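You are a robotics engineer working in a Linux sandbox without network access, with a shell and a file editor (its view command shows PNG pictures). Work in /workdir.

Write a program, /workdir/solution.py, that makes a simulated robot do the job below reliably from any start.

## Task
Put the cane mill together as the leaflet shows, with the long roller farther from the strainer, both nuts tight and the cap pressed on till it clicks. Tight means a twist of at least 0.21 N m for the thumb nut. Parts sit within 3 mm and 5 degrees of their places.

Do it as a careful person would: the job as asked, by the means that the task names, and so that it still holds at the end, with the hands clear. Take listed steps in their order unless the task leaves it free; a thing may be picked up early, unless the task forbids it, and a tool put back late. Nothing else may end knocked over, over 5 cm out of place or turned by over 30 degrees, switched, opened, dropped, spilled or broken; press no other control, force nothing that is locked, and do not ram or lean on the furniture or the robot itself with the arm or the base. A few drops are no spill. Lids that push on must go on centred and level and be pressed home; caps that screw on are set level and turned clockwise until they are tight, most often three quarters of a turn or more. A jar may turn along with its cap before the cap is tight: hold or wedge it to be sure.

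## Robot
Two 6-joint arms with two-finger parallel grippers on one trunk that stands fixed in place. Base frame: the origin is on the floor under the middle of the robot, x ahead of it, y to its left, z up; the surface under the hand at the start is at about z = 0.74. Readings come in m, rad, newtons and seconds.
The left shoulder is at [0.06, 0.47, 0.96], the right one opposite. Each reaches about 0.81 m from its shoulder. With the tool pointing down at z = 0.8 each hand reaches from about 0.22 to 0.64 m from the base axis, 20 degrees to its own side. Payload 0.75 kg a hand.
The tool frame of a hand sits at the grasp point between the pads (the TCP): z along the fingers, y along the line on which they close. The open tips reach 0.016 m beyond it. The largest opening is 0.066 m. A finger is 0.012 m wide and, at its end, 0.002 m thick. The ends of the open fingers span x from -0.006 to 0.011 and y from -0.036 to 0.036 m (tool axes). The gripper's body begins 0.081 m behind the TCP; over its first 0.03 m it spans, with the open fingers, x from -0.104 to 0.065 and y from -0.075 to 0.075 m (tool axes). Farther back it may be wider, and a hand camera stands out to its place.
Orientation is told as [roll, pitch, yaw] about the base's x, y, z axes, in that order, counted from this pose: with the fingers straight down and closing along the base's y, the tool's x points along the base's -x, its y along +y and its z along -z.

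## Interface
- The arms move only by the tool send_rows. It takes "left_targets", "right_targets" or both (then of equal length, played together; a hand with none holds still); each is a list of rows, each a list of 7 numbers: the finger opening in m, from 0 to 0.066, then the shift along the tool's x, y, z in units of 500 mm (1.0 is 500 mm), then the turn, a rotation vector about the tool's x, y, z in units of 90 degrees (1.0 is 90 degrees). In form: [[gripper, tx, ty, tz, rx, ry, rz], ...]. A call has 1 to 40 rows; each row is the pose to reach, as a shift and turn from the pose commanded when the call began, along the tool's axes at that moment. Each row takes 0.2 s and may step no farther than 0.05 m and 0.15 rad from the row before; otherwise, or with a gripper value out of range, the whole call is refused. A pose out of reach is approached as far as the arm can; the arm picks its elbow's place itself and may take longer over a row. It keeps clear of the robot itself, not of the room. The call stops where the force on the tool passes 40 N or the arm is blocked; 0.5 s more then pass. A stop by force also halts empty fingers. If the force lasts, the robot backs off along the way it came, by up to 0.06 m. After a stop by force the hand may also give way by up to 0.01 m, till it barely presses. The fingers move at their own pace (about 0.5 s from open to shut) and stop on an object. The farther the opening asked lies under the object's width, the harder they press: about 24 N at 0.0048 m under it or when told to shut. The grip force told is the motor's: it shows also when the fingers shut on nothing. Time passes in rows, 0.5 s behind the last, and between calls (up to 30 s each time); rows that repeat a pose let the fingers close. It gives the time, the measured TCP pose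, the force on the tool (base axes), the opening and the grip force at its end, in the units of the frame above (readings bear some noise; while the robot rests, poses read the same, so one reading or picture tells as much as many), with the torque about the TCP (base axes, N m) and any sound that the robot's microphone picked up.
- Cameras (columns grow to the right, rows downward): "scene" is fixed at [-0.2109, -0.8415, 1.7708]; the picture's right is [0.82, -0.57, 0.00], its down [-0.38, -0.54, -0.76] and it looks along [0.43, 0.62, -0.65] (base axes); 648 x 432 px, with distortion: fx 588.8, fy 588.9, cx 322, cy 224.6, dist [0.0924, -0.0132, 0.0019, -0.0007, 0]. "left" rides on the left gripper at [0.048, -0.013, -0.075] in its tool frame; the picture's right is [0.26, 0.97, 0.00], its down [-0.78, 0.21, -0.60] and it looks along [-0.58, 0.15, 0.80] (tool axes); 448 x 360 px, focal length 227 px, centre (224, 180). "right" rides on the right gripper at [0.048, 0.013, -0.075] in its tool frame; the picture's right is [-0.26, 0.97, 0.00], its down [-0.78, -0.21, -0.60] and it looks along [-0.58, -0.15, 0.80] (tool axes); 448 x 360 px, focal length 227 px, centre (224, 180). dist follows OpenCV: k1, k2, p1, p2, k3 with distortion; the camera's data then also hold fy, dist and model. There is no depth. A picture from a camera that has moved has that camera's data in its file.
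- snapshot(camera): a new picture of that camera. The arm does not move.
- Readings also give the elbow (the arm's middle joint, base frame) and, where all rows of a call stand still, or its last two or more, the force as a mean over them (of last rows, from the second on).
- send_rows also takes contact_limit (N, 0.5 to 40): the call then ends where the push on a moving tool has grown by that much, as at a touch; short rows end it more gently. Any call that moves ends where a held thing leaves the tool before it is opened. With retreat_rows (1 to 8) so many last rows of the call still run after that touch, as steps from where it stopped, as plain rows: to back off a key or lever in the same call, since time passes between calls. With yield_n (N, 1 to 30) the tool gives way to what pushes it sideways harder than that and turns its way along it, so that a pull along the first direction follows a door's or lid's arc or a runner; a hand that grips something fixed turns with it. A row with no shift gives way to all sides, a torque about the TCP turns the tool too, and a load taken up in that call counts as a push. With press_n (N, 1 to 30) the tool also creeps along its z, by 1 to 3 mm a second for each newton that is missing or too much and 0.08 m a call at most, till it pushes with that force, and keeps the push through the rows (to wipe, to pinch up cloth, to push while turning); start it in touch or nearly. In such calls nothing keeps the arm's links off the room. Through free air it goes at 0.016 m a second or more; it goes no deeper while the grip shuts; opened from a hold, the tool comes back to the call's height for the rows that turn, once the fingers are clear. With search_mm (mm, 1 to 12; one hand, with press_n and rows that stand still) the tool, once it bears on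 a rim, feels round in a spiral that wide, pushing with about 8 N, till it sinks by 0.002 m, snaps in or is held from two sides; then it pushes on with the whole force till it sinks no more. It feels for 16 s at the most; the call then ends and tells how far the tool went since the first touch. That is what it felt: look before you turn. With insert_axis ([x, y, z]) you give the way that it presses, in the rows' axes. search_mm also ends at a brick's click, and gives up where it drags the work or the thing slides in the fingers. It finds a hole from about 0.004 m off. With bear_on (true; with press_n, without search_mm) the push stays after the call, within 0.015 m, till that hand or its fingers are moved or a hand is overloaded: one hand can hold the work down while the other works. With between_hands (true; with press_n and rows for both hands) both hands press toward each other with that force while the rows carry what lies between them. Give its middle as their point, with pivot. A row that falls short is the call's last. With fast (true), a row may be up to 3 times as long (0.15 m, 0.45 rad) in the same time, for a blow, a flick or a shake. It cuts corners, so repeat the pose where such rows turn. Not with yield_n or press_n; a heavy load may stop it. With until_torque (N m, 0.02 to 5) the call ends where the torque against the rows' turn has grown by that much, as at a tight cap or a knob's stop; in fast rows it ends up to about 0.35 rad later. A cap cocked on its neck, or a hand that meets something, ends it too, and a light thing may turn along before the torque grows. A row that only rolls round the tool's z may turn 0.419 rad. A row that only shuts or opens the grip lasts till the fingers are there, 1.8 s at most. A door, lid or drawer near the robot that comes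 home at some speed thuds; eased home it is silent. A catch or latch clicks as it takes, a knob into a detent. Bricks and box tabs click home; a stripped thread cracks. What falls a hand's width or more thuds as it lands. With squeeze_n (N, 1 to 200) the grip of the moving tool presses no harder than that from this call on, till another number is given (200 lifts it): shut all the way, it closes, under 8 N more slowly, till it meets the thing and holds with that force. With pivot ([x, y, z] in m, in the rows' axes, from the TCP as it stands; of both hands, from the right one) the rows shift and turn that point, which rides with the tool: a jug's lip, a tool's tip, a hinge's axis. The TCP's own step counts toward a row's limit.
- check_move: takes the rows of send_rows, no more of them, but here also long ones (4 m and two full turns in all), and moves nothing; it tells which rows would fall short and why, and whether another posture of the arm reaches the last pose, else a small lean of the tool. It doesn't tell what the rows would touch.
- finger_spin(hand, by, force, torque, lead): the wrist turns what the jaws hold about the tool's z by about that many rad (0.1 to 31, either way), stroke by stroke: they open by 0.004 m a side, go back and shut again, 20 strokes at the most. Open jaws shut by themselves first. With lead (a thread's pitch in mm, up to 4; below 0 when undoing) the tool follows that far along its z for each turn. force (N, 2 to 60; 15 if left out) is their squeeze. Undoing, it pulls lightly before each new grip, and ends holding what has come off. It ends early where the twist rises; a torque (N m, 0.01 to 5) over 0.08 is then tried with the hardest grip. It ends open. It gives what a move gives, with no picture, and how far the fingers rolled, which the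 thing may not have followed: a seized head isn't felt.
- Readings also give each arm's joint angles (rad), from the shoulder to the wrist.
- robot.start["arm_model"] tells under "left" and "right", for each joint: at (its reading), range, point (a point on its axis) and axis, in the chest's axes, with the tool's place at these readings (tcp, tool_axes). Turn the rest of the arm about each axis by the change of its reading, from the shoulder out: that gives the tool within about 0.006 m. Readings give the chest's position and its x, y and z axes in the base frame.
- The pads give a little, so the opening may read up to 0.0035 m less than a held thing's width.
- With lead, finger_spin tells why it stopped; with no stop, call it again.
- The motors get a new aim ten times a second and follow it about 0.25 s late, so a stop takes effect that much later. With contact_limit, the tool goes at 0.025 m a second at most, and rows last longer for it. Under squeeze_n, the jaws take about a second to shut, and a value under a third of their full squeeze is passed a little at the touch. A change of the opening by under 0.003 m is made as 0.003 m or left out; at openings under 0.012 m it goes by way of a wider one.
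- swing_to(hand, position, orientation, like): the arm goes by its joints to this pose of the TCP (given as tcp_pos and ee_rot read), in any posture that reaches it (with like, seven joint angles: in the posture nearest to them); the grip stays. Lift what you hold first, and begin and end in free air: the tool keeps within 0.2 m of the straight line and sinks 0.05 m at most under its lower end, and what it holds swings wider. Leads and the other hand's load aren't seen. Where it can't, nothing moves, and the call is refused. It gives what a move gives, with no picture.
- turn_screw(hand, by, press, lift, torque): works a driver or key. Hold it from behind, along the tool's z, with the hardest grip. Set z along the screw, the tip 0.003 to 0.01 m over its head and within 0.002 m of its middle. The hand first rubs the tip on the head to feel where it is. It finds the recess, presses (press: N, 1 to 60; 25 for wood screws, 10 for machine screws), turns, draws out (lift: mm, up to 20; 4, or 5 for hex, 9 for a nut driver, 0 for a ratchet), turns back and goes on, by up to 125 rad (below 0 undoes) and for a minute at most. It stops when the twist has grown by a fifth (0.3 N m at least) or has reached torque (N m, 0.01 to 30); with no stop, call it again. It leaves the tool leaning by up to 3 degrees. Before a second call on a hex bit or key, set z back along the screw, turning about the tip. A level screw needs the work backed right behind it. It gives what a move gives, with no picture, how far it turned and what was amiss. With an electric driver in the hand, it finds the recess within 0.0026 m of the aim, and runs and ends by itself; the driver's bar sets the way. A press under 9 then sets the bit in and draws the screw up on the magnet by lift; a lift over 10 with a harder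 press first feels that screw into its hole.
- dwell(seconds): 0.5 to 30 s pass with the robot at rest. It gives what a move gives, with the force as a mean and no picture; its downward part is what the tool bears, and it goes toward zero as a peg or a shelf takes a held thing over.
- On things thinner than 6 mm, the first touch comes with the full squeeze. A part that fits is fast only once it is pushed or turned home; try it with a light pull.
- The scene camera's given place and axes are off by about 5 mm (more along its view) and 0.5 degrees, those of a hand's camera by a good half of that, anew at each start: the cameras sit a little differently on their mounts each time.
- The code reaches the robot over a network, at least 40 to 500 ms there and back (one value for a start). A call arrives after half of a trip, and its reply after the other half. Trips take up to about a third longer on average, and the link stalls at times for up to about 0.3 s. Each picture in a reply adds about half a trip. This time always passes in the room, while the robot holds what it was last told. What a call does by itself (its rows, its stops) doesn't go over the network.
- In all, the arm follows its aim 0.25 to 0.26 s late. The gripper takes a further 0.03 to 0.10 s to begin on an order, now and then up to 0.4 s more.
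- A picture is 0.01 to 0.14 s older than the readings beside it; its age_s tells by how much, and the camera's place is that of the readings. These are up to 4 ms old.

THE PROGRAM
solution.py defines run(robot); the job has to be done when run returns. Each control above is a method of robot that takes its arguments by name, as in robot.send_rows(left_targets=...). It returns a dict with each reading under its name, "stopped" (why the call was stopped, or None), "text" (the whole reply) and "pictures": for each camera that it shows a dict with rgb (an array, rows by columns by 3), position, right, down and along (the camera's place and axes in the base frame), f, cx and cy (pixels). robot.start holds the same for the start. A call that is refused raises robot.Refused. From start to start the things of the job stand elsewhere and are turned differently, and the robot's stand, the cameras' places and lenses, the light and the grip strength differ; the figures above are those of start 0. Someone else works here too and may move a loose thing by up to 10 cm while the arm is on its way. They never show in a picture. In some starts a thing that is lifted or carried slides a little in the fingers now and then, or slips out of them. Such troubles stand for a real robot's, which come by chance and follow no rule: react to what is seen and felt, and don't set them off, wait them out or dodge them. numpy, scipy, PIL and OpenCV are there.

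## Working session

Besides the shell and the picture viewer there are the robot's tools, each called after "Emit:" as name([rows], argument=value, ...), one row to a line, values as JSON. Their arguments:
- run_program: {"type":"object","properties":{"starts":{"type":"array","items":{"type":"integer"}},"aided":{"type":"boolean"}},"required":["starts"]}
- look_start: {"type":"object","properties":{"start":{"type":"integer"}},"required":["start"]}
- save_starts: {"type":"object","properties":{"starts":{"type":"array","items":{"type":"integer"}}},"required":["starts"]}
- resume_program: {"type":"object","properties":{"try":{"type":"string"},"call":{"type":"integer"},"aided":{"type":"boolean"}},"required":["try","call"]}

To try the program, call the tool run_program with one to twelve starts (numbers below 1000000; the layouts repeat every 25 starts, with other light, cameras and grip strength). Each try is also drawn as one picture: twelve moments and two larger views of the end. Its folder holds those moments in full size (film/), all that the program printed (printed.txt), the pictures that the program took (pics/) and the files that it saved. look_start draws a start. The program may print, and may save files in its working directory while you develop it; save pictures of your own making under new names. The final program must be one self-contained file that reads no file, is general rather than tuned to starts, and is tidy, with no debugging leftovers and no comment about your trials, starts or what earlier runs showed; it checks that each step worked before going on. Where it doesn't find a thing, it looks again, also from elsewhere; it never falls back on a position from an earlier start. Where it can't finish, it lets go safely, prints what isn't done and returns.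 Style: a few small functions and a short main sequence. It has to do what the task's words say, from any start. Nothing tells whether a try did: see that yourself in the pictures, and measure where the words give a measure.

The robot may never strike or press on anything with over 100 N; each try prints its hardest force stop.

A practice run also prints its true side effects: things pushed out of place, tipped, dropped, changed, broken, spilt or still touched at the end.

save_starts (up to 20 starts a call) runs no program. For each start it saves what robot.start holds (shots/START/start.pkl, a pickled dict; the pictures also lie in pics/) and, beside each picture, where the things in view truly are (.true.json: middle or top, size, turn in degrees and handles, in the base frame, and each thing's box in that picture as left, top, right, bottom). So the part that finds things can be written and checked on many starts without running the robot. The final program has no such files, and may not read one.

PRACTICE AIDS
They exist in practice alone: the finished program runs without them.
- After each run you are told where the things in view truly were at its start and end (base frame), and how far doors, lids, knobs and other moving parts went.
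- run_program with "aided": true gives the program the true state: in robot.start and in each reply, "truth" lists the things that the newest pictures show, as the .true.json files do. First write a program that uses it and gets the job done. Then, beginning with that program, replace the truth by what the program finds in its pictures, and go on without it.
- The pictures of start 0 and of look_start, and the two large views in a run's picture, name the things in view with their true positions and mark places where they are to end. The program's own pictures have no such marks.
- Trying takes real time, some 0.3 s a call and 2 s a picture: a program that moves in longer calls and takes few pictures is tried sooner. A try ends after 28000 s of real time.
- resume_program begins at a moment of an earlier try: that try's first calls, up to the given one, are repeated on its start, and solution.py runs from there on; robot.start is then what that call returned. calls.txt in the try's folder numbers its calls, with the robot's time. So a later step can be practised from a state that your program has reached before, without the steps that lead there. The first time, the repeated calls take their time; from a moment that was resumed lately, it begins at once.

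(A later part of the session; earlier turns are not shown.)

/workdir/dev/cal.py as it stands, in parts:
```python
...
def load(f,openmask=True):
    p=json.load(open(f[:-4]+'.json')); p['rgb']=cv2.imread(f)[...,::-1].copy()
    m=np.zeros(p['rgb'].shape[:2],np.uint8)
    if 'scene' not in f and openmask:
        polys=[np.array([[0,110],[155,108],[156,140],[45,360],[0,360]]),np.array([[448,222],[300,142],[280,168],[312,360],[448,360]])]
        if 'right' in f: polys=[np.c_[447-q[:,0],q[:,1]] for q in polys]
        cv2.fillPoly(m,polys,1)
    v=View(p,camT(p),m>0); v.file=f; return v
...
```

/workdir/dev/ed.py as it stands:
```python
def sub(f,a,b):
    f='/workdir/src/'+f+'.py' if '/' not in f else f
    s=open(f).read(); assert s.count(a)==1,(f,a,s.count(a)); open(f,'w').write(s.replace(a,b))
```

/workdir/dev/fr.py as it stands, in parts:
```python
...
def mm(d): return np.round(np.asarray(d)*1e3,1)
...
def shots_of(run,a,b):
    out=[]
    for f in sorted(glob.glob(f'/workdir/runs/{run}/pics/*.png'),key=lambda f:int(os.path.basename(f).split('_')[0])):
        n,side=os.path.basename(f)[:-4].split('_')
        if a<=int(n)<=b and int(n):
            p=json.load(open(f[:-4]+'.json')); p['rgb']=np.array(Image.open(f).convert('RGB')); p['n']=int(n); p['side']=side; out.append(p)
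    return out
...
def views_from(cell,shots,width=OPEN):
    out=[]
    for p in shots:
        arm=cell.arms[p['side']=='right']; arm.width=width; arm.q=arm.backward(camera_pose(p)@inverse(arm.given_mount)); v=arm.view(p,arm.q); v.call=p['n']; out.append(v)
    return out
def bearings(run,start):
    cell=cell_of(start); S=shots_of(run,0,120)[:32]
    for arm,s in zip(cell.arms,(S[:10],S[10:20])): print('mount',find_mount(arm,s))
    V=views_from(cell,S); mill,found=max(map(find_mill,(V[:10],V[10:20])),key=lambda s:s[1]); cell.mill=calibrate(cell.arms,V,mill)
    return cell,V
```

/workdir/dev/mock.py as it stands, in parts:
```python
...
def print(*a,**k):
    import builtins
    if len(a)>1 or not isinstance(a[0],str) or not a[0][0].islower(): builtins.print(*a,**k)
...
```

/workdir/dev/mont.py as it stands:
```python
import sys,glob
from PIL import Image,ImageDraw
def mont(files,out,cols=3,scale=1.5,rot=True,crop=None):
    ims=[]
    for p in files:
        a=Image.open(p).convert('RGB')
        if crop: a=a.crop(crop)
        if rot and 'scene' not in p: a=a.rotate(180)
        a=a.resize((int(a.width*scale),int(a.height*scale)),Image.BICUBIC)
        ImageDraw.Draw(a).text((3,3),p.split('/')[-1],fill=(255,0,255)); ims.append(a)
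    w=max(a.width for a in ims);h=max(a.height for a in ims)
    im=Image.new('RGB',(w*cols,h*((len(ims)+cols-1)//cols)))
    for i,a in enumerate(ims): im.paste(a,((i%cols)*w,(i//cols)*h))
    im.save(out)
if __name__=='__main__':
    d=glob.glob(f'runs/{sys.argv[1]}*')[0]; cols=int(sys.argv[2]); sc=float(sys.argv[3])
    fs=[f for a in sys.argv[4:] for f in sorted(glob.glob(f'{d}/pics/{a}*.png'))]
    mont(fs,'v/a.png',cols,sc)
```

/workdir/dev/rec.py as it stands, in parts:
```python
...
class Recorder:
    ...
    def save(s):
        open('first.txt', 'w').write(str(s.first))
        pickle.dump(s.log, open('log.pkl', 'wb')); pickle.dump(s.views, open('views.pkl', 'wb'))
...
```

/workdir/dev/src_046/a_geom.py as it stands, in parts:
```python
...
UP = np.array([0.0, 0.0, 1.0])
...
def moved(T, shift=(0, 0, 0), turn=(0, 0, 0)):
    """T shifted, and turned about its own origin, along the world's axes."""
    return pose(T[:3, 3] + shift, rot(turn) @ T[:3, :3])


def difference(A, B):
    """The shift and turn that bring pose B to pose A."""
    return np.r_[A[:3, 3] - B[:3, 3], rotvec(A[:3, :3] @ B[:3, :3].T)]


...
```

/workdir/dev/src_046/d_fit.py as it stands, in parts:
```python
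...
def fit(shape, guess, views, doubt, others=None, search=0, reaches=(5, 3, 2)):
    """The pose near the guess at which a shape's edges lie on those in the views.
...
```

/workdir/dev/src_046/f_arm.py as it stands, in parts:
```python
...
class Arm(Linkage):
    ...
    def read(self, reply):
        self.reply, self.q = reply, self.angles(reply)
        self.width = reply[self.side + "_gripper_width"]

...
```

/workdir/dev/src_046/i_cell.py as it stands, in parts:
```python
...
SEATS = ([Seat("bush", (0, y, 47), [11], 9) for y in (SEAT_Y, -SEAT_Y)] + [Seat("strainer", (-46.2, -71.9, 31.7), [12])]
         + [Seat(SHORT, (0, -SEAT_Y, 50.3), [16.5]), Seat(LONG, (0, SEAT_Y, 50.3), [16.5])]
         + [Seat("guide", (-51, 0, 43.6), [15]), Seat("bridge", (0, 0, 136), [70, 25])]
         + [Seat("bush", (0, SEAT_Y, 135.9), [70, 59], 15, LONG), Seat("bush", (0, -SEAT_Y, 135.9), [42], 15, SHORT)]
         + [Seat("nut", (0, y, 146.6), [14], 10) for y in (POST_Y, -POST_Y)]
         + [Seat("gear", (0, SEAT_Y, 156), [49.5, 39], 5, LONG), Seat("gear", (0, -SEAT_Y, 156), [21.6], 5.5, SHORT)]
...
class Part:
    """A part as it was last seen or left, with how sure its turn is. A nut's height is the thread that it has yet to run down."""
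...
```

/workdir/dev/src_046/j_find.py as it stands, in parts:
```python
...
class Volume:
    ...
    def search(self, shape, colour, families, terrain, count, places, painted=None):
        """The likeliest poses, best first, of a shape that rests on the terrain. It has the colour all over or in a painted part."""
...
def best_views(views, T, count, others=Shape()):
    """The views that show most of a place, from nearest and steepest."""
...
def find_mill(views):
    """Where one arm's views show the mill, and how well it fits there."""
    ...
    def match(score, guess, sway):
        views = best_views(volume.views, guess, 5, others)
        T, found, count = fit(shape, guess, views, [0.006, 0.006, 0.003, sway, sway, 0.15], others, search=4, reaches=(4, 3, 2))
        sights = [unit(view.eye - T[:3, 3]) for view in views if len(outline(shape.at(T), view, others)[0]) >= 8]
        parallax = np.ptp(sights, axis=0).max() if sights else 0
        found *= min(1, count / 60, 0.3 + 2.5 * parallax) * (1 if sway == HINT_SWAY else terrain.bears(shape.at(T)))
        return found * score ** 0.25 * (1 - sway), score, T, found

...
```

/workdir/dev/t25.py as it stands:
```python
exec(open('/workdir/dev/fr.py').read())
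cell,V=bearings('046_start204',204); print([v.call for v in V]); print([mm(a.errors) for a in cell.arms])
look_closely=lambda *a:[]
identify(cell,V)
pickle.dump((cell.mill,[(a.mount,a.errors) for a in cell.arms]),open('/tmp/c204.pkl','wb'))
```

View /workdir/v/a.png

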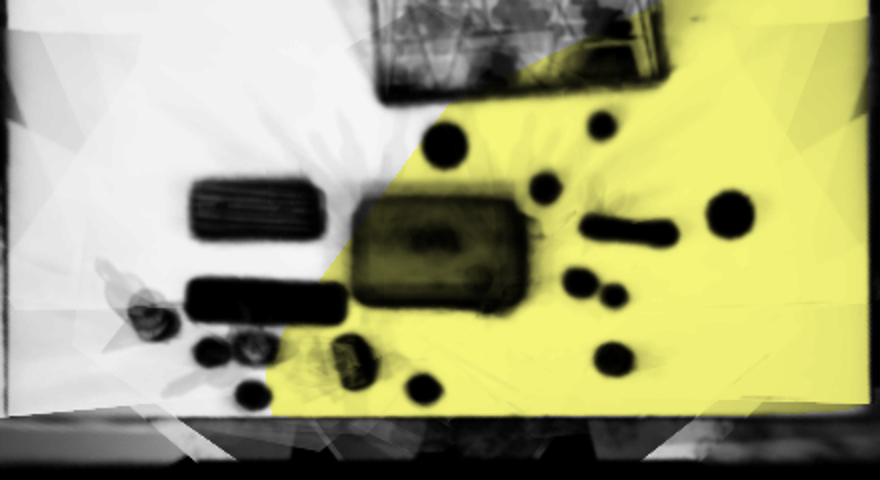

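```bash
cd /workdir && cat > /tmp/e2.py <<'EOF'
import sys; sys.path.insert(0,'/workdir/dev')
from ed import sub
sub('j_find','''        border = max(cv2.findContours(bare, cv2.RETR_EXTERNAL, cv2.CHAIN_APPROX_SIMPLE)[0], key=cv2.contourArea)
''','''        patches = sorted(cv2.findContours(bare, cv2.RETR_EXTERNAL, cv2.CHAIN_APPROX_SIMPLE)[0], key=cv2.contourArea)
        border = np.concatenate([patch for patch in patches if cv2.contourArea(patch) >= 0.05 * cv2.contourArea(patches[-1])])
''')
EOF
python /tmp/e2.py; python dev/t25.py | tail -22 | cut -c1-100; tail -230 runs/046_start207/calls.txt | awk '{printf "%s:%s%s ", $1, int($2), ($4=="snapshot"?"S":"")}' ; echo; ls runs/046_start207/pics/*.png | sed 's/.*\///; s/.png//' | sort -n | tail -52 | tr '\n' ' '
```

```text
mount 0.9380943403882094
mount 0.9435303415104118
calib 28 rms [1.7 0.9] [471.3   0.7]
calib 28 rms [1.7 0.8] [471.3   0.8]
calib 28 rms [1.7 0.7] [471.3   0.8]
[4, 6, 9, 11, 14, 16, 19, 23, 26, 28, 34, 36, 39, 41, 44, 46, 49, 53, 56, 58, 62, 66, 70, 74, 77, 80
[array([ -0. ,  -1.7,   8.9,   6.4, -15.2, -38.3,   2.1,  -4. ,  -2. ,  -7. ]), array([ 12.4,   6.7,
 found bridge False f 0.81 [395.  258.6 739.5] 0
 found crank False f 0.74 [ 495.5 -335.4  739.7] 0
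 found gear False f 0.70 [ 525.1 -437.8  738.9] 0
 found gear False f 0.63 [628.6  -9.3 739.7] 0
 found bush False f 0.81 [ 421.9 -212.1  739.5] 0
 found bush False f 0.79 [253.3 279.3 739.9] 0
 found bush False f 0.80 [ 563.5 -159.4  739.5] 0
 found bush False f 0.60 [316.8 341.3 739.6] 0
 found cap False f 0.88 [ 402.  -263.3  739.4] 0
 found strainer False f 0.76 [ 308.8 -261.7  740.7] 0
 found short roller False f 0.65 [362.5 430.8 739.1] 0
 found long roller False f 0.64 [324.8 275.1 739.4] 0
 found guide False f 0.68 [304.2 130.  740. ] 0
 found nut False f 0.79 [264.   23.8 739.9] 0
 found nut False f 0.80 [ 656.4 -244.7  739.1] 0
524:1559S 525:1565 526:1572 527:1575 528:1575S 529:1578 530:1578S 531:1581 532:1583 533:1585 534:1587 535:1587S 536:1593 537:1595 538:1596S 539:1599 540:1599S 541:1601 542:1603 543:1605 544:1607 545:1609 546:1610S 547:1612 548:1614 549:1620 550:1622 551:1623S 552:1625 553:1626 554:1634 555:1635 556:1637 557:1648 558:1653 559:1654 560:1663 561:1668 562:1669 563:1671 564:1678 565:1679 566:1680 567:1684 568:1686 569:1688 570:1690 571:1691 572:1693 573:1695 574:1697 575:1706 576:1709 577:1711 578:1720 579:1724 580:1726 581:1735 582:1740 583:1741 584:1750 585:1755 586:1756 587:1765 588:1770 589:1772 590:1781 591:1785 592:1787 593:1796 594:1800 595:1802 596:1811 597:1815 598:1817 599:1819 600:1828 601:1832 602:1833 603:1842 604:1847 605:1849 606:1853 607:1855 608:1857 609:1859 610:1861 611:1863 612:1865 613:1867 614:1869 615:1871 616:1873 617:1875 618:1877 619:1879 620:1881 621:1882 622:1884 623:1886 624:1888 625:1889 626:1891 627:1893 628:1895 629:1896 630:1898 631:1899 632:1901 633:1902 634:1911 635:1915 636:1918 637:1921 638:1923 639:1926 640:1929 641:1930 642:1932 643:1934 644:1935 645:1937 646:1938 647:1940 648:1941 649:1943 650:1946 651:1947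 652:1950 653:1959 654:1961 655:1963 656:1963S 657:1969 658:1969S 659:1975 660:1975S 661:1980 662:1980S 663:1986 664:1986S 665:1998 666:2001 667:2004 668:2004S 669:2010 670:2011S 671:2016 672:2017S 673:2022 674:2023S 675:2027 676:2028S 677:2034 678:2034S 679:2045 680:2049 681:2051 682:2052S 683:2058 684:2058S 685:2064 686:2064S 687:2070 688:2070S 689:2075 690:2075S 691:2081 692:2082S 693:2094 694:2097 695:2100 696:2100S 697:2106 698:2107S 699:2112 700:2113S 701:2118 702:2118S 703:2123 704:2124S 705:2129 706:2130S 707:2141 708:2145 709:2147 710:2147S 711:2154 712:2154S 713:2160 714:2160S 715:2165 716:2166S 717:2171 718:2171S 719:2177 720:2177S 721:2188 722:2192 723:2194 724:2195S 725:2201 726:2202S 727:2207 728:2208S 729:2213 730:2213S 731:2218 732:2219S 733:2224 734:2225S 735:2236 736:2240 737:2242 738:2242S 739:2249 740:2249S 741:2255 742:2255S 743:2261 744:2261S 745:2266 746:2266S 747:2272 748:2272S 749:2284 750:2287 751:2290 752:2290S 753:2296 
475_left 480_left 578_left 582_right 584_right 589_right 592_right 594_right 600_right 606_right 714_right 716_right 718_right 720_right 722_right 727_right 729_right 731_right 733_right 735_right 737_right 741_right 743_right 745_right 747_right 749_right 751_right 755_right 758_right 760_right 762_right 764_right 766_right 770_right 772_right 774_right 776_right 778_right 780_right 784_right 786_right 788_right 790_right 793_right 795_right 799_right 801_right 803_right 805_right 807_right 809_right 813_right 
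```

View /workdir/runs/046_start207/film.png

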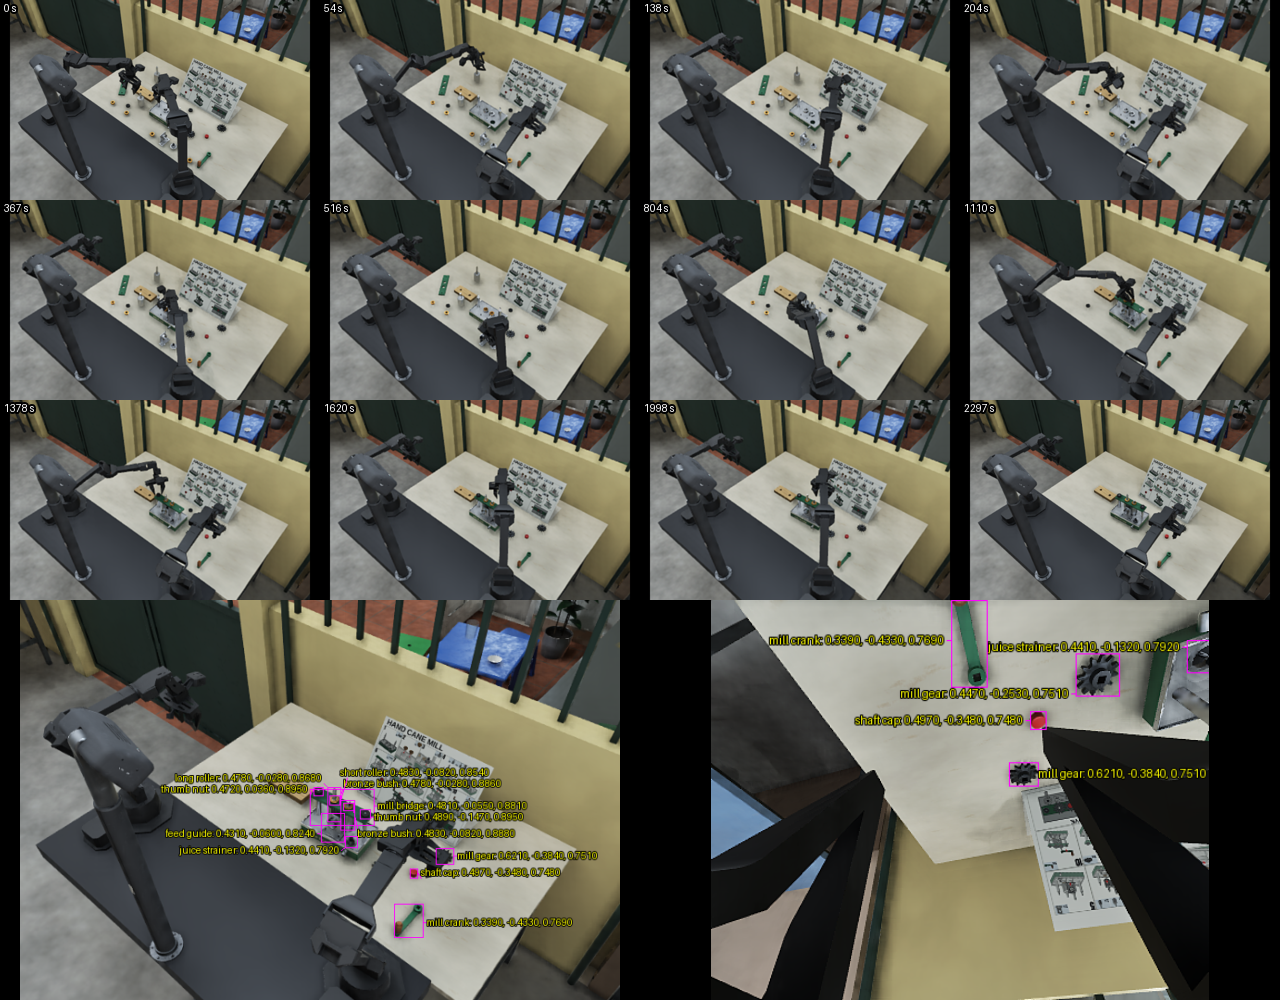

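```bash
cd /workdir && cat > dev/t27.py <<'EOF'
exec(open('/workdir/dev/fr.py').read())
cell,V=bearings('046_start207',207)
for s in SEATS[:11]:
    p=Part(s.kind,cell.mill@s.place); p.seat=s; cell.parts.append(p)
V=views_from(cell,shots_of('046_start207',714,722)); print([v.call for v in V])
assembly, doubt = cell.assembly(), [0.004, 0.004, 0.001, 0.002, 0.002, 0.02]
B=best_views(V, cell.mill, 3); print([v.call for v in B])
for d,s in ((doubt,8),([.01,.01,.001,.002,.002,.06],20)):
    T,f,c=fit(assembly,cell.mill,B,d,search=s); print(mm(difference(T,cell.mill)),f,c)
T,f=find_mill(V); print('find',mm(difference(T,cell.mill)),f)
for yaw in (-.1,0,.1):
    T,f,c=fit(assembly,moved(cell.mill,turn=yaw*UP),B,[.01,.01,.001,.002,.002,.04],search=15,reaches=(8,6,4,2)); print(yaw,mm(difference(T,cell.mill)),f,c)
pickle.dump((cell.mill,[(a.mount,a.errors) for a in cell.arms]),open('/tmp/c207.pkl','wb'))
EOF
python dev/t27.py; python dev/mont.py 046_start207 4 1.0 606 714 716 718 720 722 727 737; sed -n '/^def fit/,/^def /p' src/d_fit.py
```

```text
mount 0.9403824690783281
mount 0.9401799020571745
calib 27 rms [1.5 1.6] [474.2 -45.4]
calib 27 rms [1.5 1.5] [474.3 -45.2]
calib 27 rms [1.4 1.5] [474.3 -45.3]
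[714, 716, 718, 720, 722]
[714, 718, 722]
[ 4.6 -2.4 -0.9 -2.  -1.8 10.9] 0.21354695956723624 3309
[ 9.3 -5.2 -1.7 -2.8  0.2 36.9] 0.29085632646804377 3300
find [ 259.1  -75.8    0.     0.     0.  3128.3] 0.4043780964582898
-0.1 [  7.8  -3.5  -2.3   1.1  -0.5 -47.3] 0.26438655926542554 3201
0 [10.5 -4.2 -2.  -1.   5.7 95.6] 0.6009201583060487 3281
0.1 [10.5 -4.2 -2.  -1.3  5.6 95.6] 0.5996769809098506 3276
def fit(shape, guess, views, doubt, others=None, search=0, reaches=(5, 3, 2)):
    """The pose near the guess at which a shape's edges lie on those in the views.

    doubt holds the guess's standard errors (shift, turn), or their covariance. Also gives the
    share of the outline that was found and the number of outline points in sight.
    """
    doubt = np.asarray(doubt, float)
    prior = np.linalg.inv(doubt if doubt.ndim == 2 else np.diag(doubt ** 2))
    T, found, count = guess, 0.0, 0
    for reach in reaches:
        rows = []
        for view in views:
            points, normals, _ = outline(shape.at(T), view, others)
            if len(points) >= 8:
                pixels = view.project(points)
                shift = best_shift(view, pixels, normals, search) if search else np.zeros(2)
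                places, weights = edge_peaks(view, pixels + shift, normals, reach)
                J = np.einsum("ni,nij->nj", normals, pixel_jacobian(view, points, T[:3, 3]))
                rows.append((J, places + (normals @ shift)[:, None], weights, normals @ shift))
        if not rows:
            return T, 0.0, 0
        J, places, weights, expected = (np.concatenate(column) for column in zip(*rows))
        index, offset = np.arange(len(J)), difference(guess, T)
        for width in np.geomspace(0.7 * reach, max(0.2 * reach, 0.7), 6):
            likely = weights * np.exp(-0.5 * ((places - expected[:, None]) / width) ** 2)
            best = likely.argmax(1)
            weighted = J.T * likely[index, best] * 0.5
            step = np.linalg.solve(weighted @ J + prior, weighted @ places[index, best] + prior @ offset)
            expected = J @ step
        T, search = moved(T, step[:3], step[3:]), 0
        found, count = np.mean(np.max(weights * (np.abs(places - expected[:, None]) < 1.0), 1)), len(J)
    return T, found, count
```

View /workdir/v/a.png

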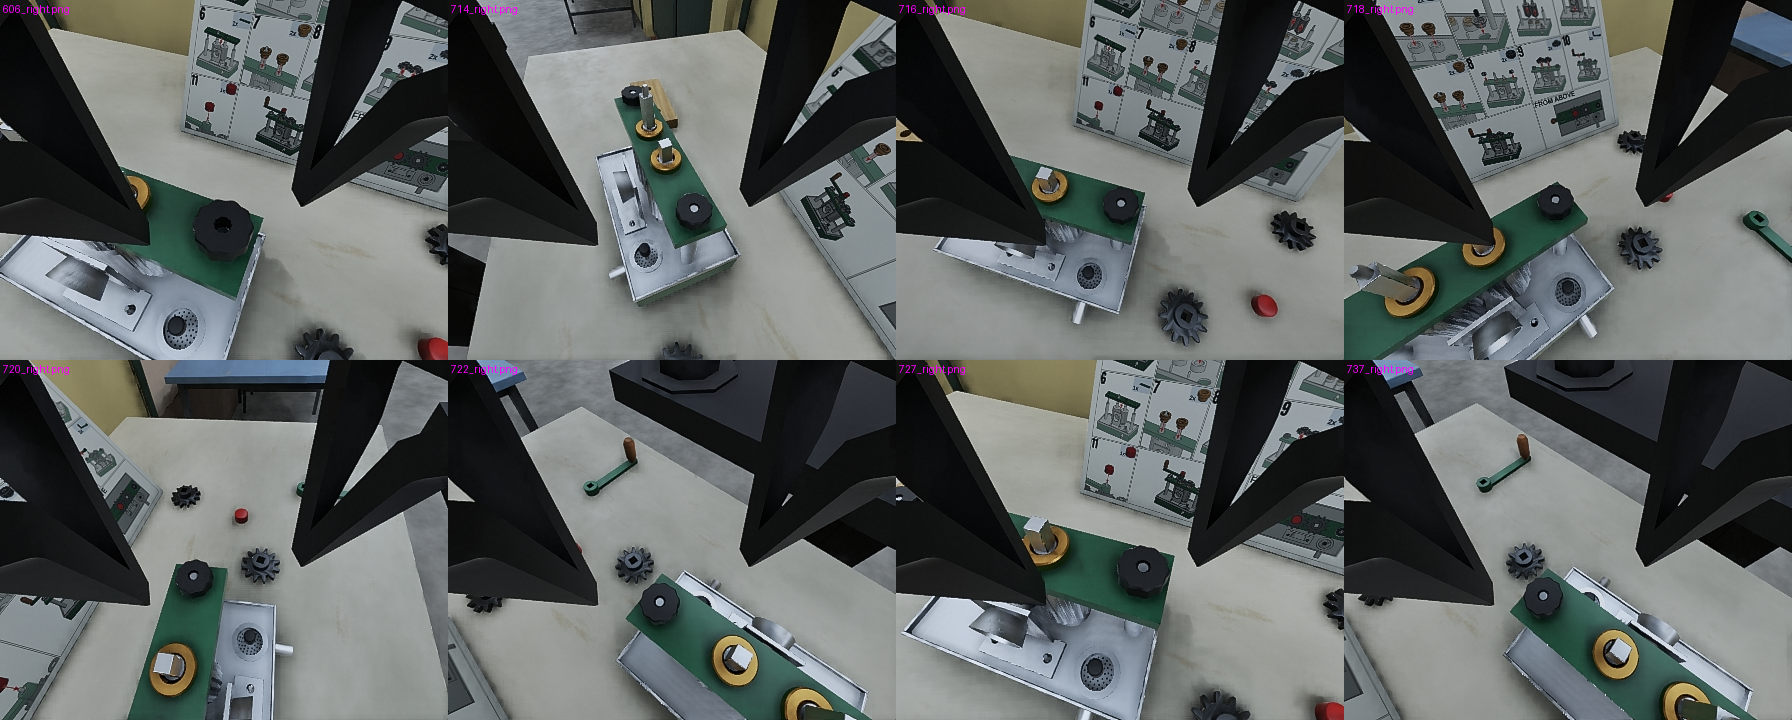

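```bash
cd /workdir && cat > dev/t28.py <<'EOF'
import glob,re,sys
for f in sorted(glob.glob(f'/workdir/runs/{sys.argv[1]}_*/dbg.txt')):
    seq=[]
    for l in open(f).read().split('\n')+['0 stroke']:
        if ' stroke' in l:
            if len(seq)>5:
                k=next((i for i,s in enumerate(seq) if s[0]<=2 and s[1]<1),0); s=seq[k:]
                print(f.split('/')[-2][4:],head,'n',len(s),'h %.1f'%s[-1][1],' '.join('%d'%round(100*x[3]) for x in s[-22:]),'| w %.1f-%.1f'%(min(x[2] for x in s),max(x[2] for x in s)))
            seq=[]; head=' '.join(l.split()[2:])
        m=re.match(r'\d+\s+turned (\d+) (\S+) w (\S+) \[.*\] (\S+)',l)
        if m: seq.append((int(m[1]),float(m[2]),float(m[3]),float(m[4])))
EOF
python dev/t28.py '04[45]'
```

```text
start127 left 29 tilt 15 n 14 h -0.1 9 8 8 4 7 5 2 2 4 5 15 27 41 55 | w 27.8-30.0
start127 right 27 tilt 30 n 15 h -0.2 12 11 16 12 12 6 10 5 10 22 19 -2 40 37 68 | w 27.8-29.7
start130 right 29 tilt 15 n 21 h -0.3 3 8 7 9 6 5 8 3 7 0 4 3 3 18 27 23 17 1 20 38 48 | w 27.7-29.7
start130 right 56 tilt 0 n 12 h -0.1 6 3 3 3 10 4 5 5 4 21 36 47 | w 27.7-27.7
start134 left 56 tilt 0 n 11 h -0.0 7 3 5 5 4 3 5 14 27 35 45 | w 28.0-28.0
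start134 right 29 tilt 15 n 22 h -0.5 7 6 5 3 5 10 11 8 6 6 3 6 5 5 19 23 5 22 26 1 41 50 | w 27.7-30.0
start136 left 19 tilt 45 n 16 h -0.3 19 10 10 9 -2 5 4 13 11 6 16 19 20 4 1 47 | w 27.7-29.7
start136 right 56 tilt 0 n 13 h -0.1 1 4 5 3 2 2 8 3 7 9 24 41 51 | w 27.7-28.0
start138 left 27 tilt 22 n 12 h -0.0 4 7 4 9 10 11 5 10 28 32 38 43 | w 29.4-29.7
start138 right 56 tilt 0 n 12 h -0.1 5 5 4 5 5 5 5 5 6 26 39 52 | w 27.6-27.6
start141 left 56 tilt 0 n 11 h -0.0 7 7 2 6 7 1 5 8 18 27 45 | w 27.7-27.7
start141 left 56 tilt 0 n 14 h -0.1 5 9 4 13 7 7 4 4 4 4 21 36 40 55 | w 27.6-27.8
start144 left 23 tilt 45 n 12 h -0.1 12 5 2 4 9 8 9 10 14 28 34 49 | w 27.9-28.7
start144 right 27 tilt 30 n 18 h -0.2 6 10 10 11 10 15 10 3 7 6 12 30 24 16 16 36 38 45 | w 27.7-29.9
start149 left 25 tilt 45 n 19 h -0.3 8 -6 17 12 11 3 -3 12 17 16 14 16 11 31 29 30 40 29 50 | w 27.7-27.9
start149 right 56 tilt 0 n 14 h -0.1 6 4 1 3 9 4 3 4 5 6 17 37 42 55 | w 27.5-27.9
start150 left 56 tilt 0 n 16 h -0.2 6 6 4 3 5 7 6 2 8 1 4 11 25 35 40 45 | w 29.5-29.5
start150 right 56 tilt 0 n 13 h -0.1 5 7 5 7 5 3 1 2 6 8 12 25 50 | w 27.7-28.1
start151 left 28 tilt 45 n 17 h -0.1 12 8 5 7 13 9 14 30 26 23 15 26 20 20 41 38 43 | w 27.8-29.9
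start153 left 25 tilt 38 n 14 h -0.2 5 11 11 14 13 14 15 13 2 11 9 17 23 47 | w 27.7-28.1
start153 right 56 tilt 0 n 12 h -0.1 4 5 6 6 4 6 6 5 17 37 40 51 | w 27.7-27.7
start157 left 29 tilt 22 n 25 h -0.5 14 11 8 9 7 4 5 7 6 1 6 12 20 26 8 42 27 18 3 19 42 52 | w 27.5-29.9
start157 right 56 tilt 0 n 15 h -0.2 5 5 5 7 6 4 5 9 6 25 19 1 34 42 41 | w 27.5-29.9
start158 left 56 tilt 0 n 17 h -0.2 2 3 3 6 3 5 1 1 5 19 31 22 20 3 17 40 43 | w 27.9-29.8
start158 left 29 tilt 15 n 12 h -0.1 9 6 6 7 8 3 7 6 6 8 26 47 | w 27.7-29.8
start160 left 56 tilt 0 n 16 h -0.2 6 5 6 6 7 5 7 12 7 6 5 9 20 30 39 50 | w 27.6-27.8
start160 right 29 tilt 15 n 18 h -0.2 10 7 7 8 7 7 4 7 6 5 6 19 40 37 22 -3 13 44 | w 27.6-29.8
start162 left 56 tilt 0 n 13 h -0.1 -1 7 6 5 5 6 5 4 3 12 30 35 47 | w 27.9-28.1
start162 left 56 tilt 0 n 6 h 3.4 30 16 9 0 23 47 | w 27.7-41.9
start162 right 56 tilt 0 n 13 h -0.1 4 9 5 7 7 6 3 7 6 6 23 36 46 | w 27.7-28.1
start164 left 29 tilt 15 n 10 h -0.0 6 7 3 10 8 2 8 26 15 46 | w 28.4-29.9
start164 right 29 tilt 22 n 25 h -0.4 7 1 9 8 5 5 0 5 3 5 24 28 9 8 13 34 23 16 2 19 34 50 | w 27.8-29.9
start165 left 27 tilt 22 n 18 h -0.2 6 6 8 6 8 6 -2 3 3 7 7 26 37 12 22 35 30 56 | w 27.7-28.9
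start165 right 56 tilt 0 n 12 h -0.1 5 5 7 8 0 0 5 6 7 14 33 43 | w 27.5-27.5
start167 left 56 tilt 0 n 13 h -0.1 7 6 0 4 4 5 8 5 7 13 32 42 53 | w 27.7-27.7
start167 right 56 tilt 0 n 12 h -0.1 3 9 5 3 7 -1 6 5 5 6 24 45 | w 27.7-27.7
start171 left 25 tilt 45 n 30 h -0.7 12 20 23 8 12 10 11 11 13 5 5 -2 9 15 12 20 27 27 22 28 36 53 | w 27.5-28.0
start171 right 56 tilt 0 n 39 h -1.1 5 7 8 6 6 8 7 5 6 4 5 6 5 9 3 6 4 3 9 30 40 46 | w 27.5-27.7
```

```bash
cd /workdir && cat > dev/t29.py <<'EOF'
import glob,re,sys
for f in sorted(glob.glob(f'/workdir/runs/{sys.argv[1]}_*/dbg.txt')):
    L=open(f).read().split('\n'); out={}; k=None
    for i,l in enumerate(L):
        m=re.match(r'\d+ #ck (\d+)',l)
        if m: k=int(m[1])
        m=re.match(r'\d+\s+placed \[(.*)\] f',l)
        if m and k in eval(sys.argv[2]):
            d=[float(x) for x in m[1].split()]; t=re.search(r'TRUTH \[.*, (\S+)\] \S+ (\S+)',L[i+1])
            out.setdefault(k,[]).append('%.1f/%d:%s'%(d[2],(d[3]**2+d[4]**2)**.5,t[1][-2:]+'t'+t[2] if t and len(t[1])==5 else (t[1][-1]+'0t'+t[2] if t else '?')))
    print(f.split('/')[-2][9:],' | '.join(' '.join(v) for v in out.values()))
EOF
python dev/t29.py '04[45]' '(7,8)'; echo; python dev/t29.py '04[45]' '(0,1)'
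```

```text
125 
127 9.6/30:95t3 0.9/13:86t0 | 9.0/9:94t0 0.7/4:85t0
128 
130 8.7/7:93t1 4.6/32:89t3 2.2/12:86t2 | 9.3/47:95t4 6.0/54:92t5 4.9/49:90t4 2.8/42:88t4
134 7.4/38:92t4 3.9/34:88t2 1.0/11:86t0 | 5.8/48:91t4 1.7/11:86t2
136 0.2/9:85t0 0.2/9:85t0 | 4.8/38:90t3 0.9/14:86t0
138 1.4/12:86t0 1.2/8:85t0 | -0.1/8:86t0 0.9/2:86t1
141 10.4/34:95t2 2.1/50:87t4 0.8/12:85t0 | 10.0/46:95t4 4.5/58:89t4 0.7/6:86t1
143 
144 4.9/53:91t4 1.5/30:86t2 | 6.1/35:92t3 0.4/6:86t0
146 
149 7.5/51:92t5 1.5/11:86t0 | 6.9/6:92t0 1.0/8:85t0
150 10.3/33:95t3 1.7/6:85t0 | 10.4/39:95t4 1.0/6:85t0
151 7.0/51:93t4 2.2/17:85t0 | 4.9/12:90t0 1.4/16:86t0
153 0.8/7:86t0 1.7/16:85t0 | 9.9/39:95t4 3.1/19:87t1 1.3/6:86t0
157 11.1/73:95t6 2.0/20:85t0 | 4.1/15:89t1 0.4/10:85t0
158 10.2/37:95t3 2.8/47:87t4 0.4/2:85t0 | 6.9/38:91t4 3.3/19:87t2 1.5/10:85t0
160 7.3/44:93t3 0.4/7:85t0 | 7.3/25:93t2 4.0/46:88t4 0.9/6:85t0
162 4.5/17:90t4 1.7/18:85t0 | 11.3/36:95t3 2.2/31:85t0
164 10.3/16:95t1 1.2/2:86t0 | 3.4/20:89t2 0.9/8:86t0
165 7.6/41:93t4 1.3/13:86t0 | 6.0/25:92t1 0.3/4:86t0
167 0.6/2:85t0 0.5/2:85t0 | 9.7/70:95t5 3.2/13:88t1 1.4/18:86t0
168 
171 10.5/33:95t3 1.0/15:85t0 | 7.7/9:93t1 1.3/22:85t0

125 5.7/10:03t1 -0.2/5:97t0 | 8.4/15:04t0 0.3/0:97t0
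127 3.0/98:80t7 0.1/8:97t0 | 7.8/9:05t1 -0.0/10:97t0
128 6.2/4:03t0 0.5/9:97t1 | 6.5/16:03t1 0.2/6:97t0
130 7.9/6:04t1 2.8/61:98t5 0.6/5:97t0 | 7.5/14:03t1 2.9/69:98t5 0.3/13:97t0
134 8.3/21:05t1 2.5/74:98t5 -0.1/2:97t0 | 6.6/87:03t7 1.6/77:99t7 0.1/5:97t0
136 4.7/10:01t1 -0.2/4:97t0 | 6.5/12:03t1 2.3/86:98t7 0.3/3:97t0
138 3.4/91:99t7 0.1/4:97t0 | 6.1/12:03t2 -0.3/8:97t0
141 6.0/9:02t1 0.6/16:97t0 | 5.1/3:02t1 0.7/14:97t0
143 6.3/4:03t1 0.6/7:97t0 | 5.7/12:02t1 0.1/9:97t0
144 3.9/113:80t10 -0.2/10:97t0 | 6.0/17:02t0 1.1/6:97t1
146 8.9/5:05t1 0.6/2:97t0 | 8.6/7:05t1 3.5/110:99t9 0.9/12:97t1
149 7.6/62:04t4 2.6/85:98t7 0.4/4:97t0 | 6.9/1:03t1 0.4/6:97t0
150 6.3/1:03t0 0.6/6:97t0 | 9.1/6:05t1 1.3/62:98t6 0.5/6:97t0
151 3.5/49:01t14 0.1/10:97t0 | 8.2/5:05t1 0.4/5:97t1
153 8.9/6:05t1 2.1/45:98t4 0.3/3:97t0 | 7.5/9:04t0 2.7/93:99t7 0.4/5:97t0
157 2.3/111:99t8 -0.8/11:97t0 | 5.6/13:02t2 0.3/35:97t3 -0.0/5:97t0
158 8.9/7:04t1 4.4/101:99t7 0.8/10:97t0 | 8.1/6:04t1 1.3/17:97t2
160 6.5/21:03t1 0.2/9:97t0 | 9.2/3:05t0 1.9/77:98t7 0.3/8:97t0
162 8.8/13:05t1 3.7/109:99t9 0.3/8:97t0 | 7.1/4:03t0 2.1/14:99t11
164 8.8/8:05t1 1.7/61:98t5 -0.0/3:97t0 | 8.7/15:05t0 0.8/6:97t0
165 8.0/6:04t1 0.9/7:97t0 | 8.4/4:05t1 0.3/9:97t0
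167 8.1/20:05t1 2.5/81:98t6 -0.0/6:97t0 | 5.7/9:02t1 -0.1/3:97t0
168 6.6/8:03t0 2.2/66:98t4 0.6/6:97t1 | 2.9/101:99t9 0.3/19:97t2
171 6.5/5:03t1 0.6/20:97t2 | 6.5/14:03t1 0.1/7:97t0
```

```bash
cd /workdir && cat > dev/ends.py <<'EOF'
import sys,glob,os
sys.path.insert(0,'/workdir/dev')
from mont import mont
from PIL import Image,ImageDraw
fs=[]
for d in sorted(glob.glob(f'/workdir/runs/{sys.argv[1]}_*')):
    if 'put together' in open(d+'/printed.txt').read():
        f=sorted(glob.glob(d+'/pics/*.png'),key=lambda f:int(os.path.basename(f).split('_')[0]))[-1]
        g=f'/tmp/{d.split("_")[-1]}_{f.split("_")[-1]}'; Image.open(f).save(g); fs.append(g)
mont(fs,'/workdir/v/a.png',4,1.1)
EOF
python dev/ends.py 046; grep -v "send_rows$\|snapshot$" runs/046_start206/calls.txt runs/046_start211/calls.txt | head; cat runs/046_start206/printed.txt; python dev/t29.py '04[45]' '(11,12,13)'
```

```text
bush: the bush is not where it was
The mill is put together.
125 
127 0.2/8:07t0 | 0.6/3:07t0 | 0.9/54:45t3 1.0/56:45t3
128 
130 0.3/3:07t0 | 1.5/48:09t3 | 0.3/75:45t4 0.5/68:45t3
134 0.2/11:07t0 | 0.1/2:07t0 | 1.3/22:45t4 1.3/41:45t4
136 -0.2/16:07t0 | 0.3/17:07t0 | 2.4/28:45t4 2.2/31:45t4
138 -0.2/24:07t0 | 1.5/18:07t0 | 1.4/61:45t4 1.6/40:45t4
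141 0.2/11:07t0 | 0.5/16:07t0 | 2.2/40:45t3 1.8/36:45t3
143 
144 0.4/13:07t0 | 0.1/12:07t0 | 1.5/97:45t4 1.7/80:45t4
146 
149 0.3/8:07t0 | 0.5/5:07t0 | 6.4/92:48t6 5.0/30:48t4 5.9/64:48t5 4.8/41:48t4 3.3/30:48t2
150 0.1/14:07t0 | 0.6/14:07t0 | 13.1/203:46t14 3.1/34:45t4 2.5/60:45t4
151 
153 0.4/15:07t0 | -0.0/16:07t0 | 1.9/65:50t159
157 -0.3/6:07t0 | 0.3/11:07t0 | 3.9/71:48t5 0.4/56:45t3
158 0.1/13:07t0 | 0.7/17:07t0 | 2.1/58:45t5 1.2/24:45t4
160 0.2/10:07t0 | -0.1/15:07t0 | 1.8/25:45t4 2.0/75:45t4
162 0.0/17:07t0 | -0.1/9:07t0 | 1.0/50:45t3 0.7/53:45t4
164 0.2/11:07t0 | -0.0/7:07t0 | 3.5/60:47t3 1.9/28:47t2
165 0.5/10:07t0 | 0.1/19:07t0 | 4.7/34:47t4 2.0/31:45t3
167 -0.2/22:07t0 | -0.0/20:07t0 | 4.7/74:47t5 2.5/37:47t3
168 
171 0.8/17:07t0 | -0.3/28:07t0 | 1.6/52:29t0
```

View /workdir/v/a.png

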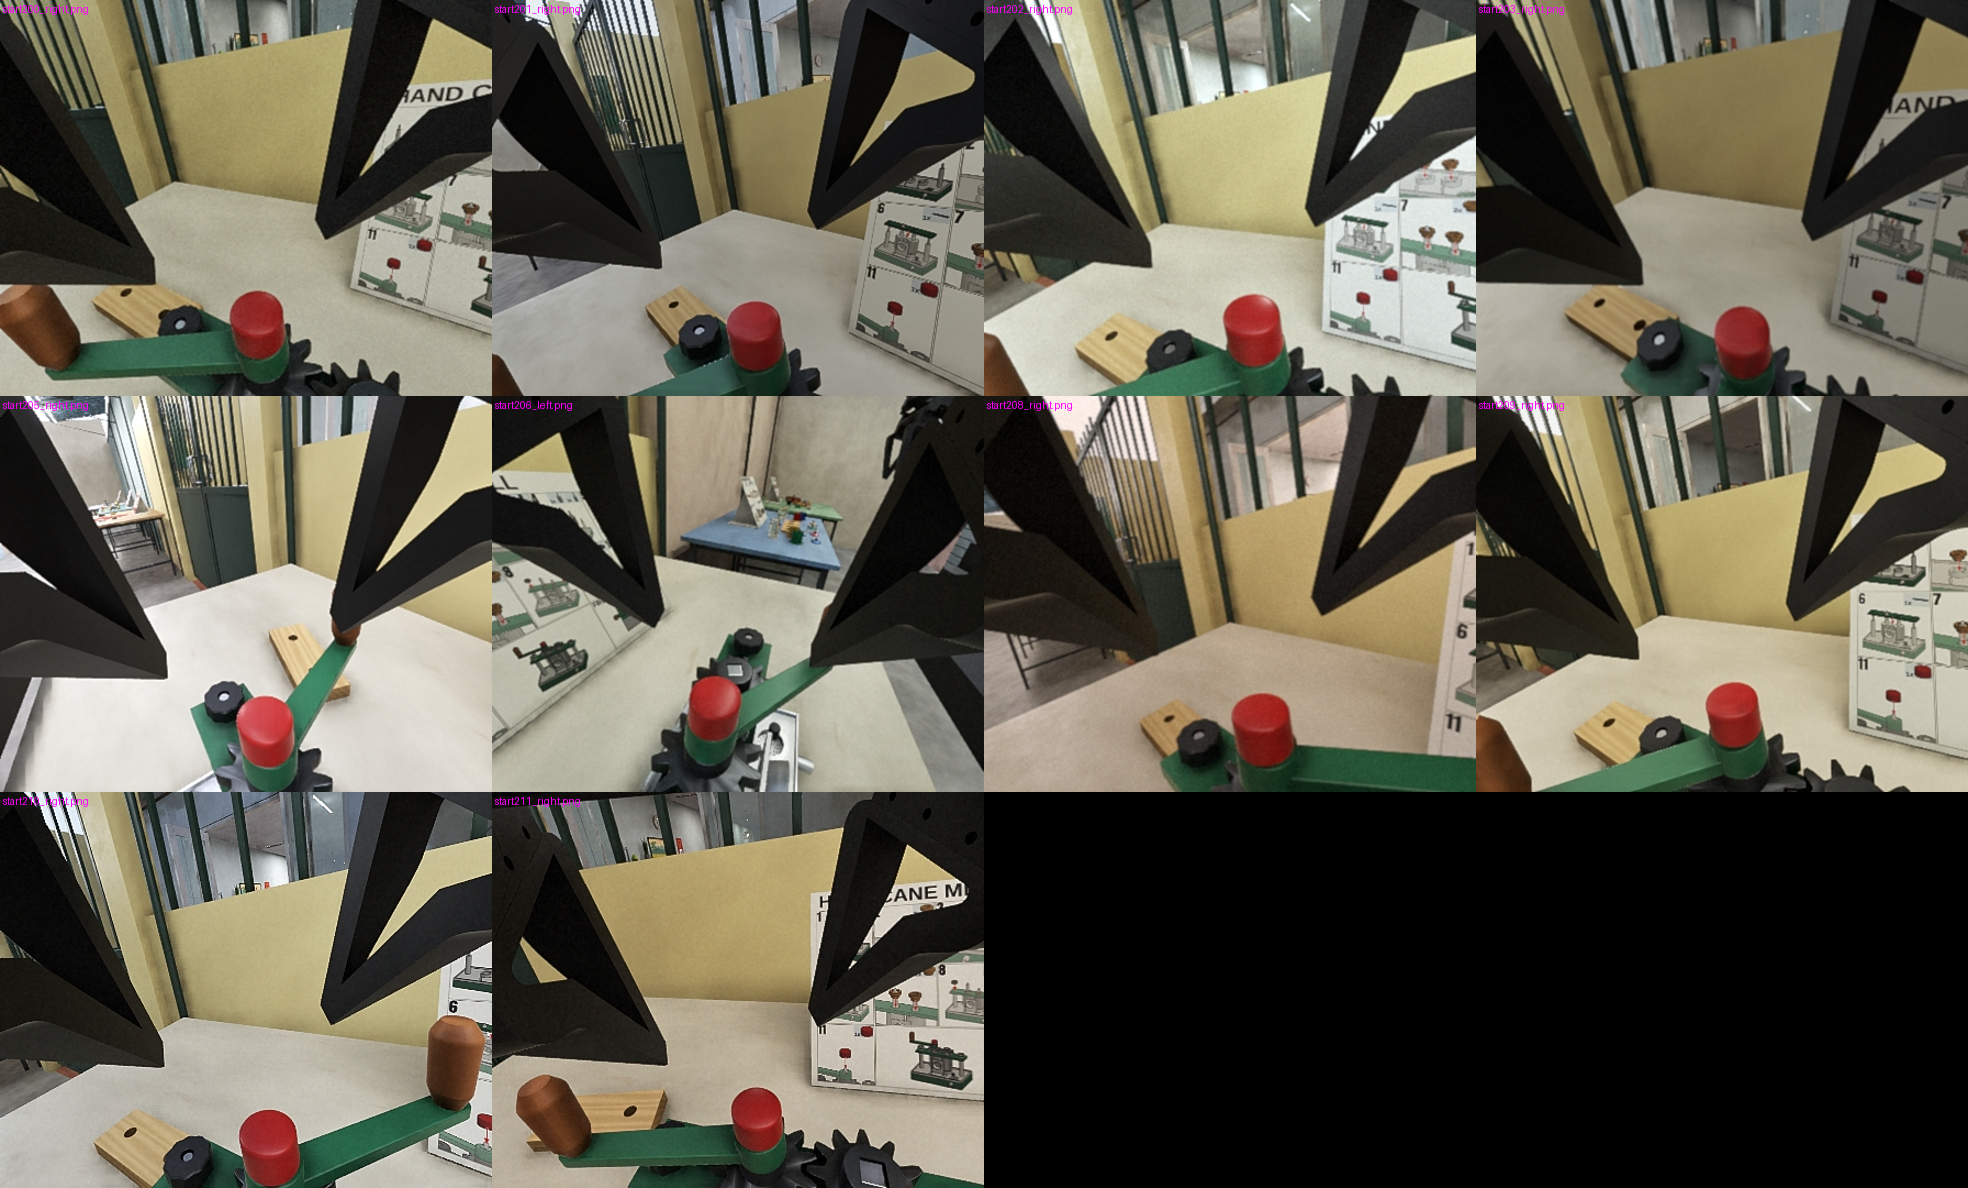

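```bash
cd /workdir; python - <<'EOF'
import json
t=json.load(open('/workdir/shots/204/pics/000_scene.true.json'))
t=t if isinstance(t,list) else t.get('things',t)
for x in t:
    if 'crank' in str(x) or 'base' in str(x): print(x)
from PIL import Image
a=Image.open('/workdir/start0/pics/000_scene.png').convert('RGB'); a=a.resize((a.width*2,a.height*2),Image.BICUBIC)
b=Image.open('/workdir/runs/046_start207/pics/718_right.png').convert('RGB').rotate(180).crop((100,0,400,200)).resize((1296,864),Image.BICUBIC)
im=Image.new('RGB',(1296,1728)); im.paste(a,(0,0)); im.paste(b,(0,864)); im.save('/workdir/v/a.png')
EOF
```

```text
{'name': 'mill crank', 'centre': [0.499, -0.285, 0.769], 'size': [0.132, 0.027, 0.058], 'yaw': 84.0, 'tilt': 0, 'foot_top_z': [0.74, 0.798], 'box': [413, 261, 453, 317]}
{'name': 'cane mill base', 'centre': [0.452, 0.0, 0.82], 'size': [0.232, 0.156, 0.161], 'yaw': -90.0, 'tilt': 0, 'foot_top_z': [0.74, 0.901], 'box': [295, 187, 395, 256]}
```

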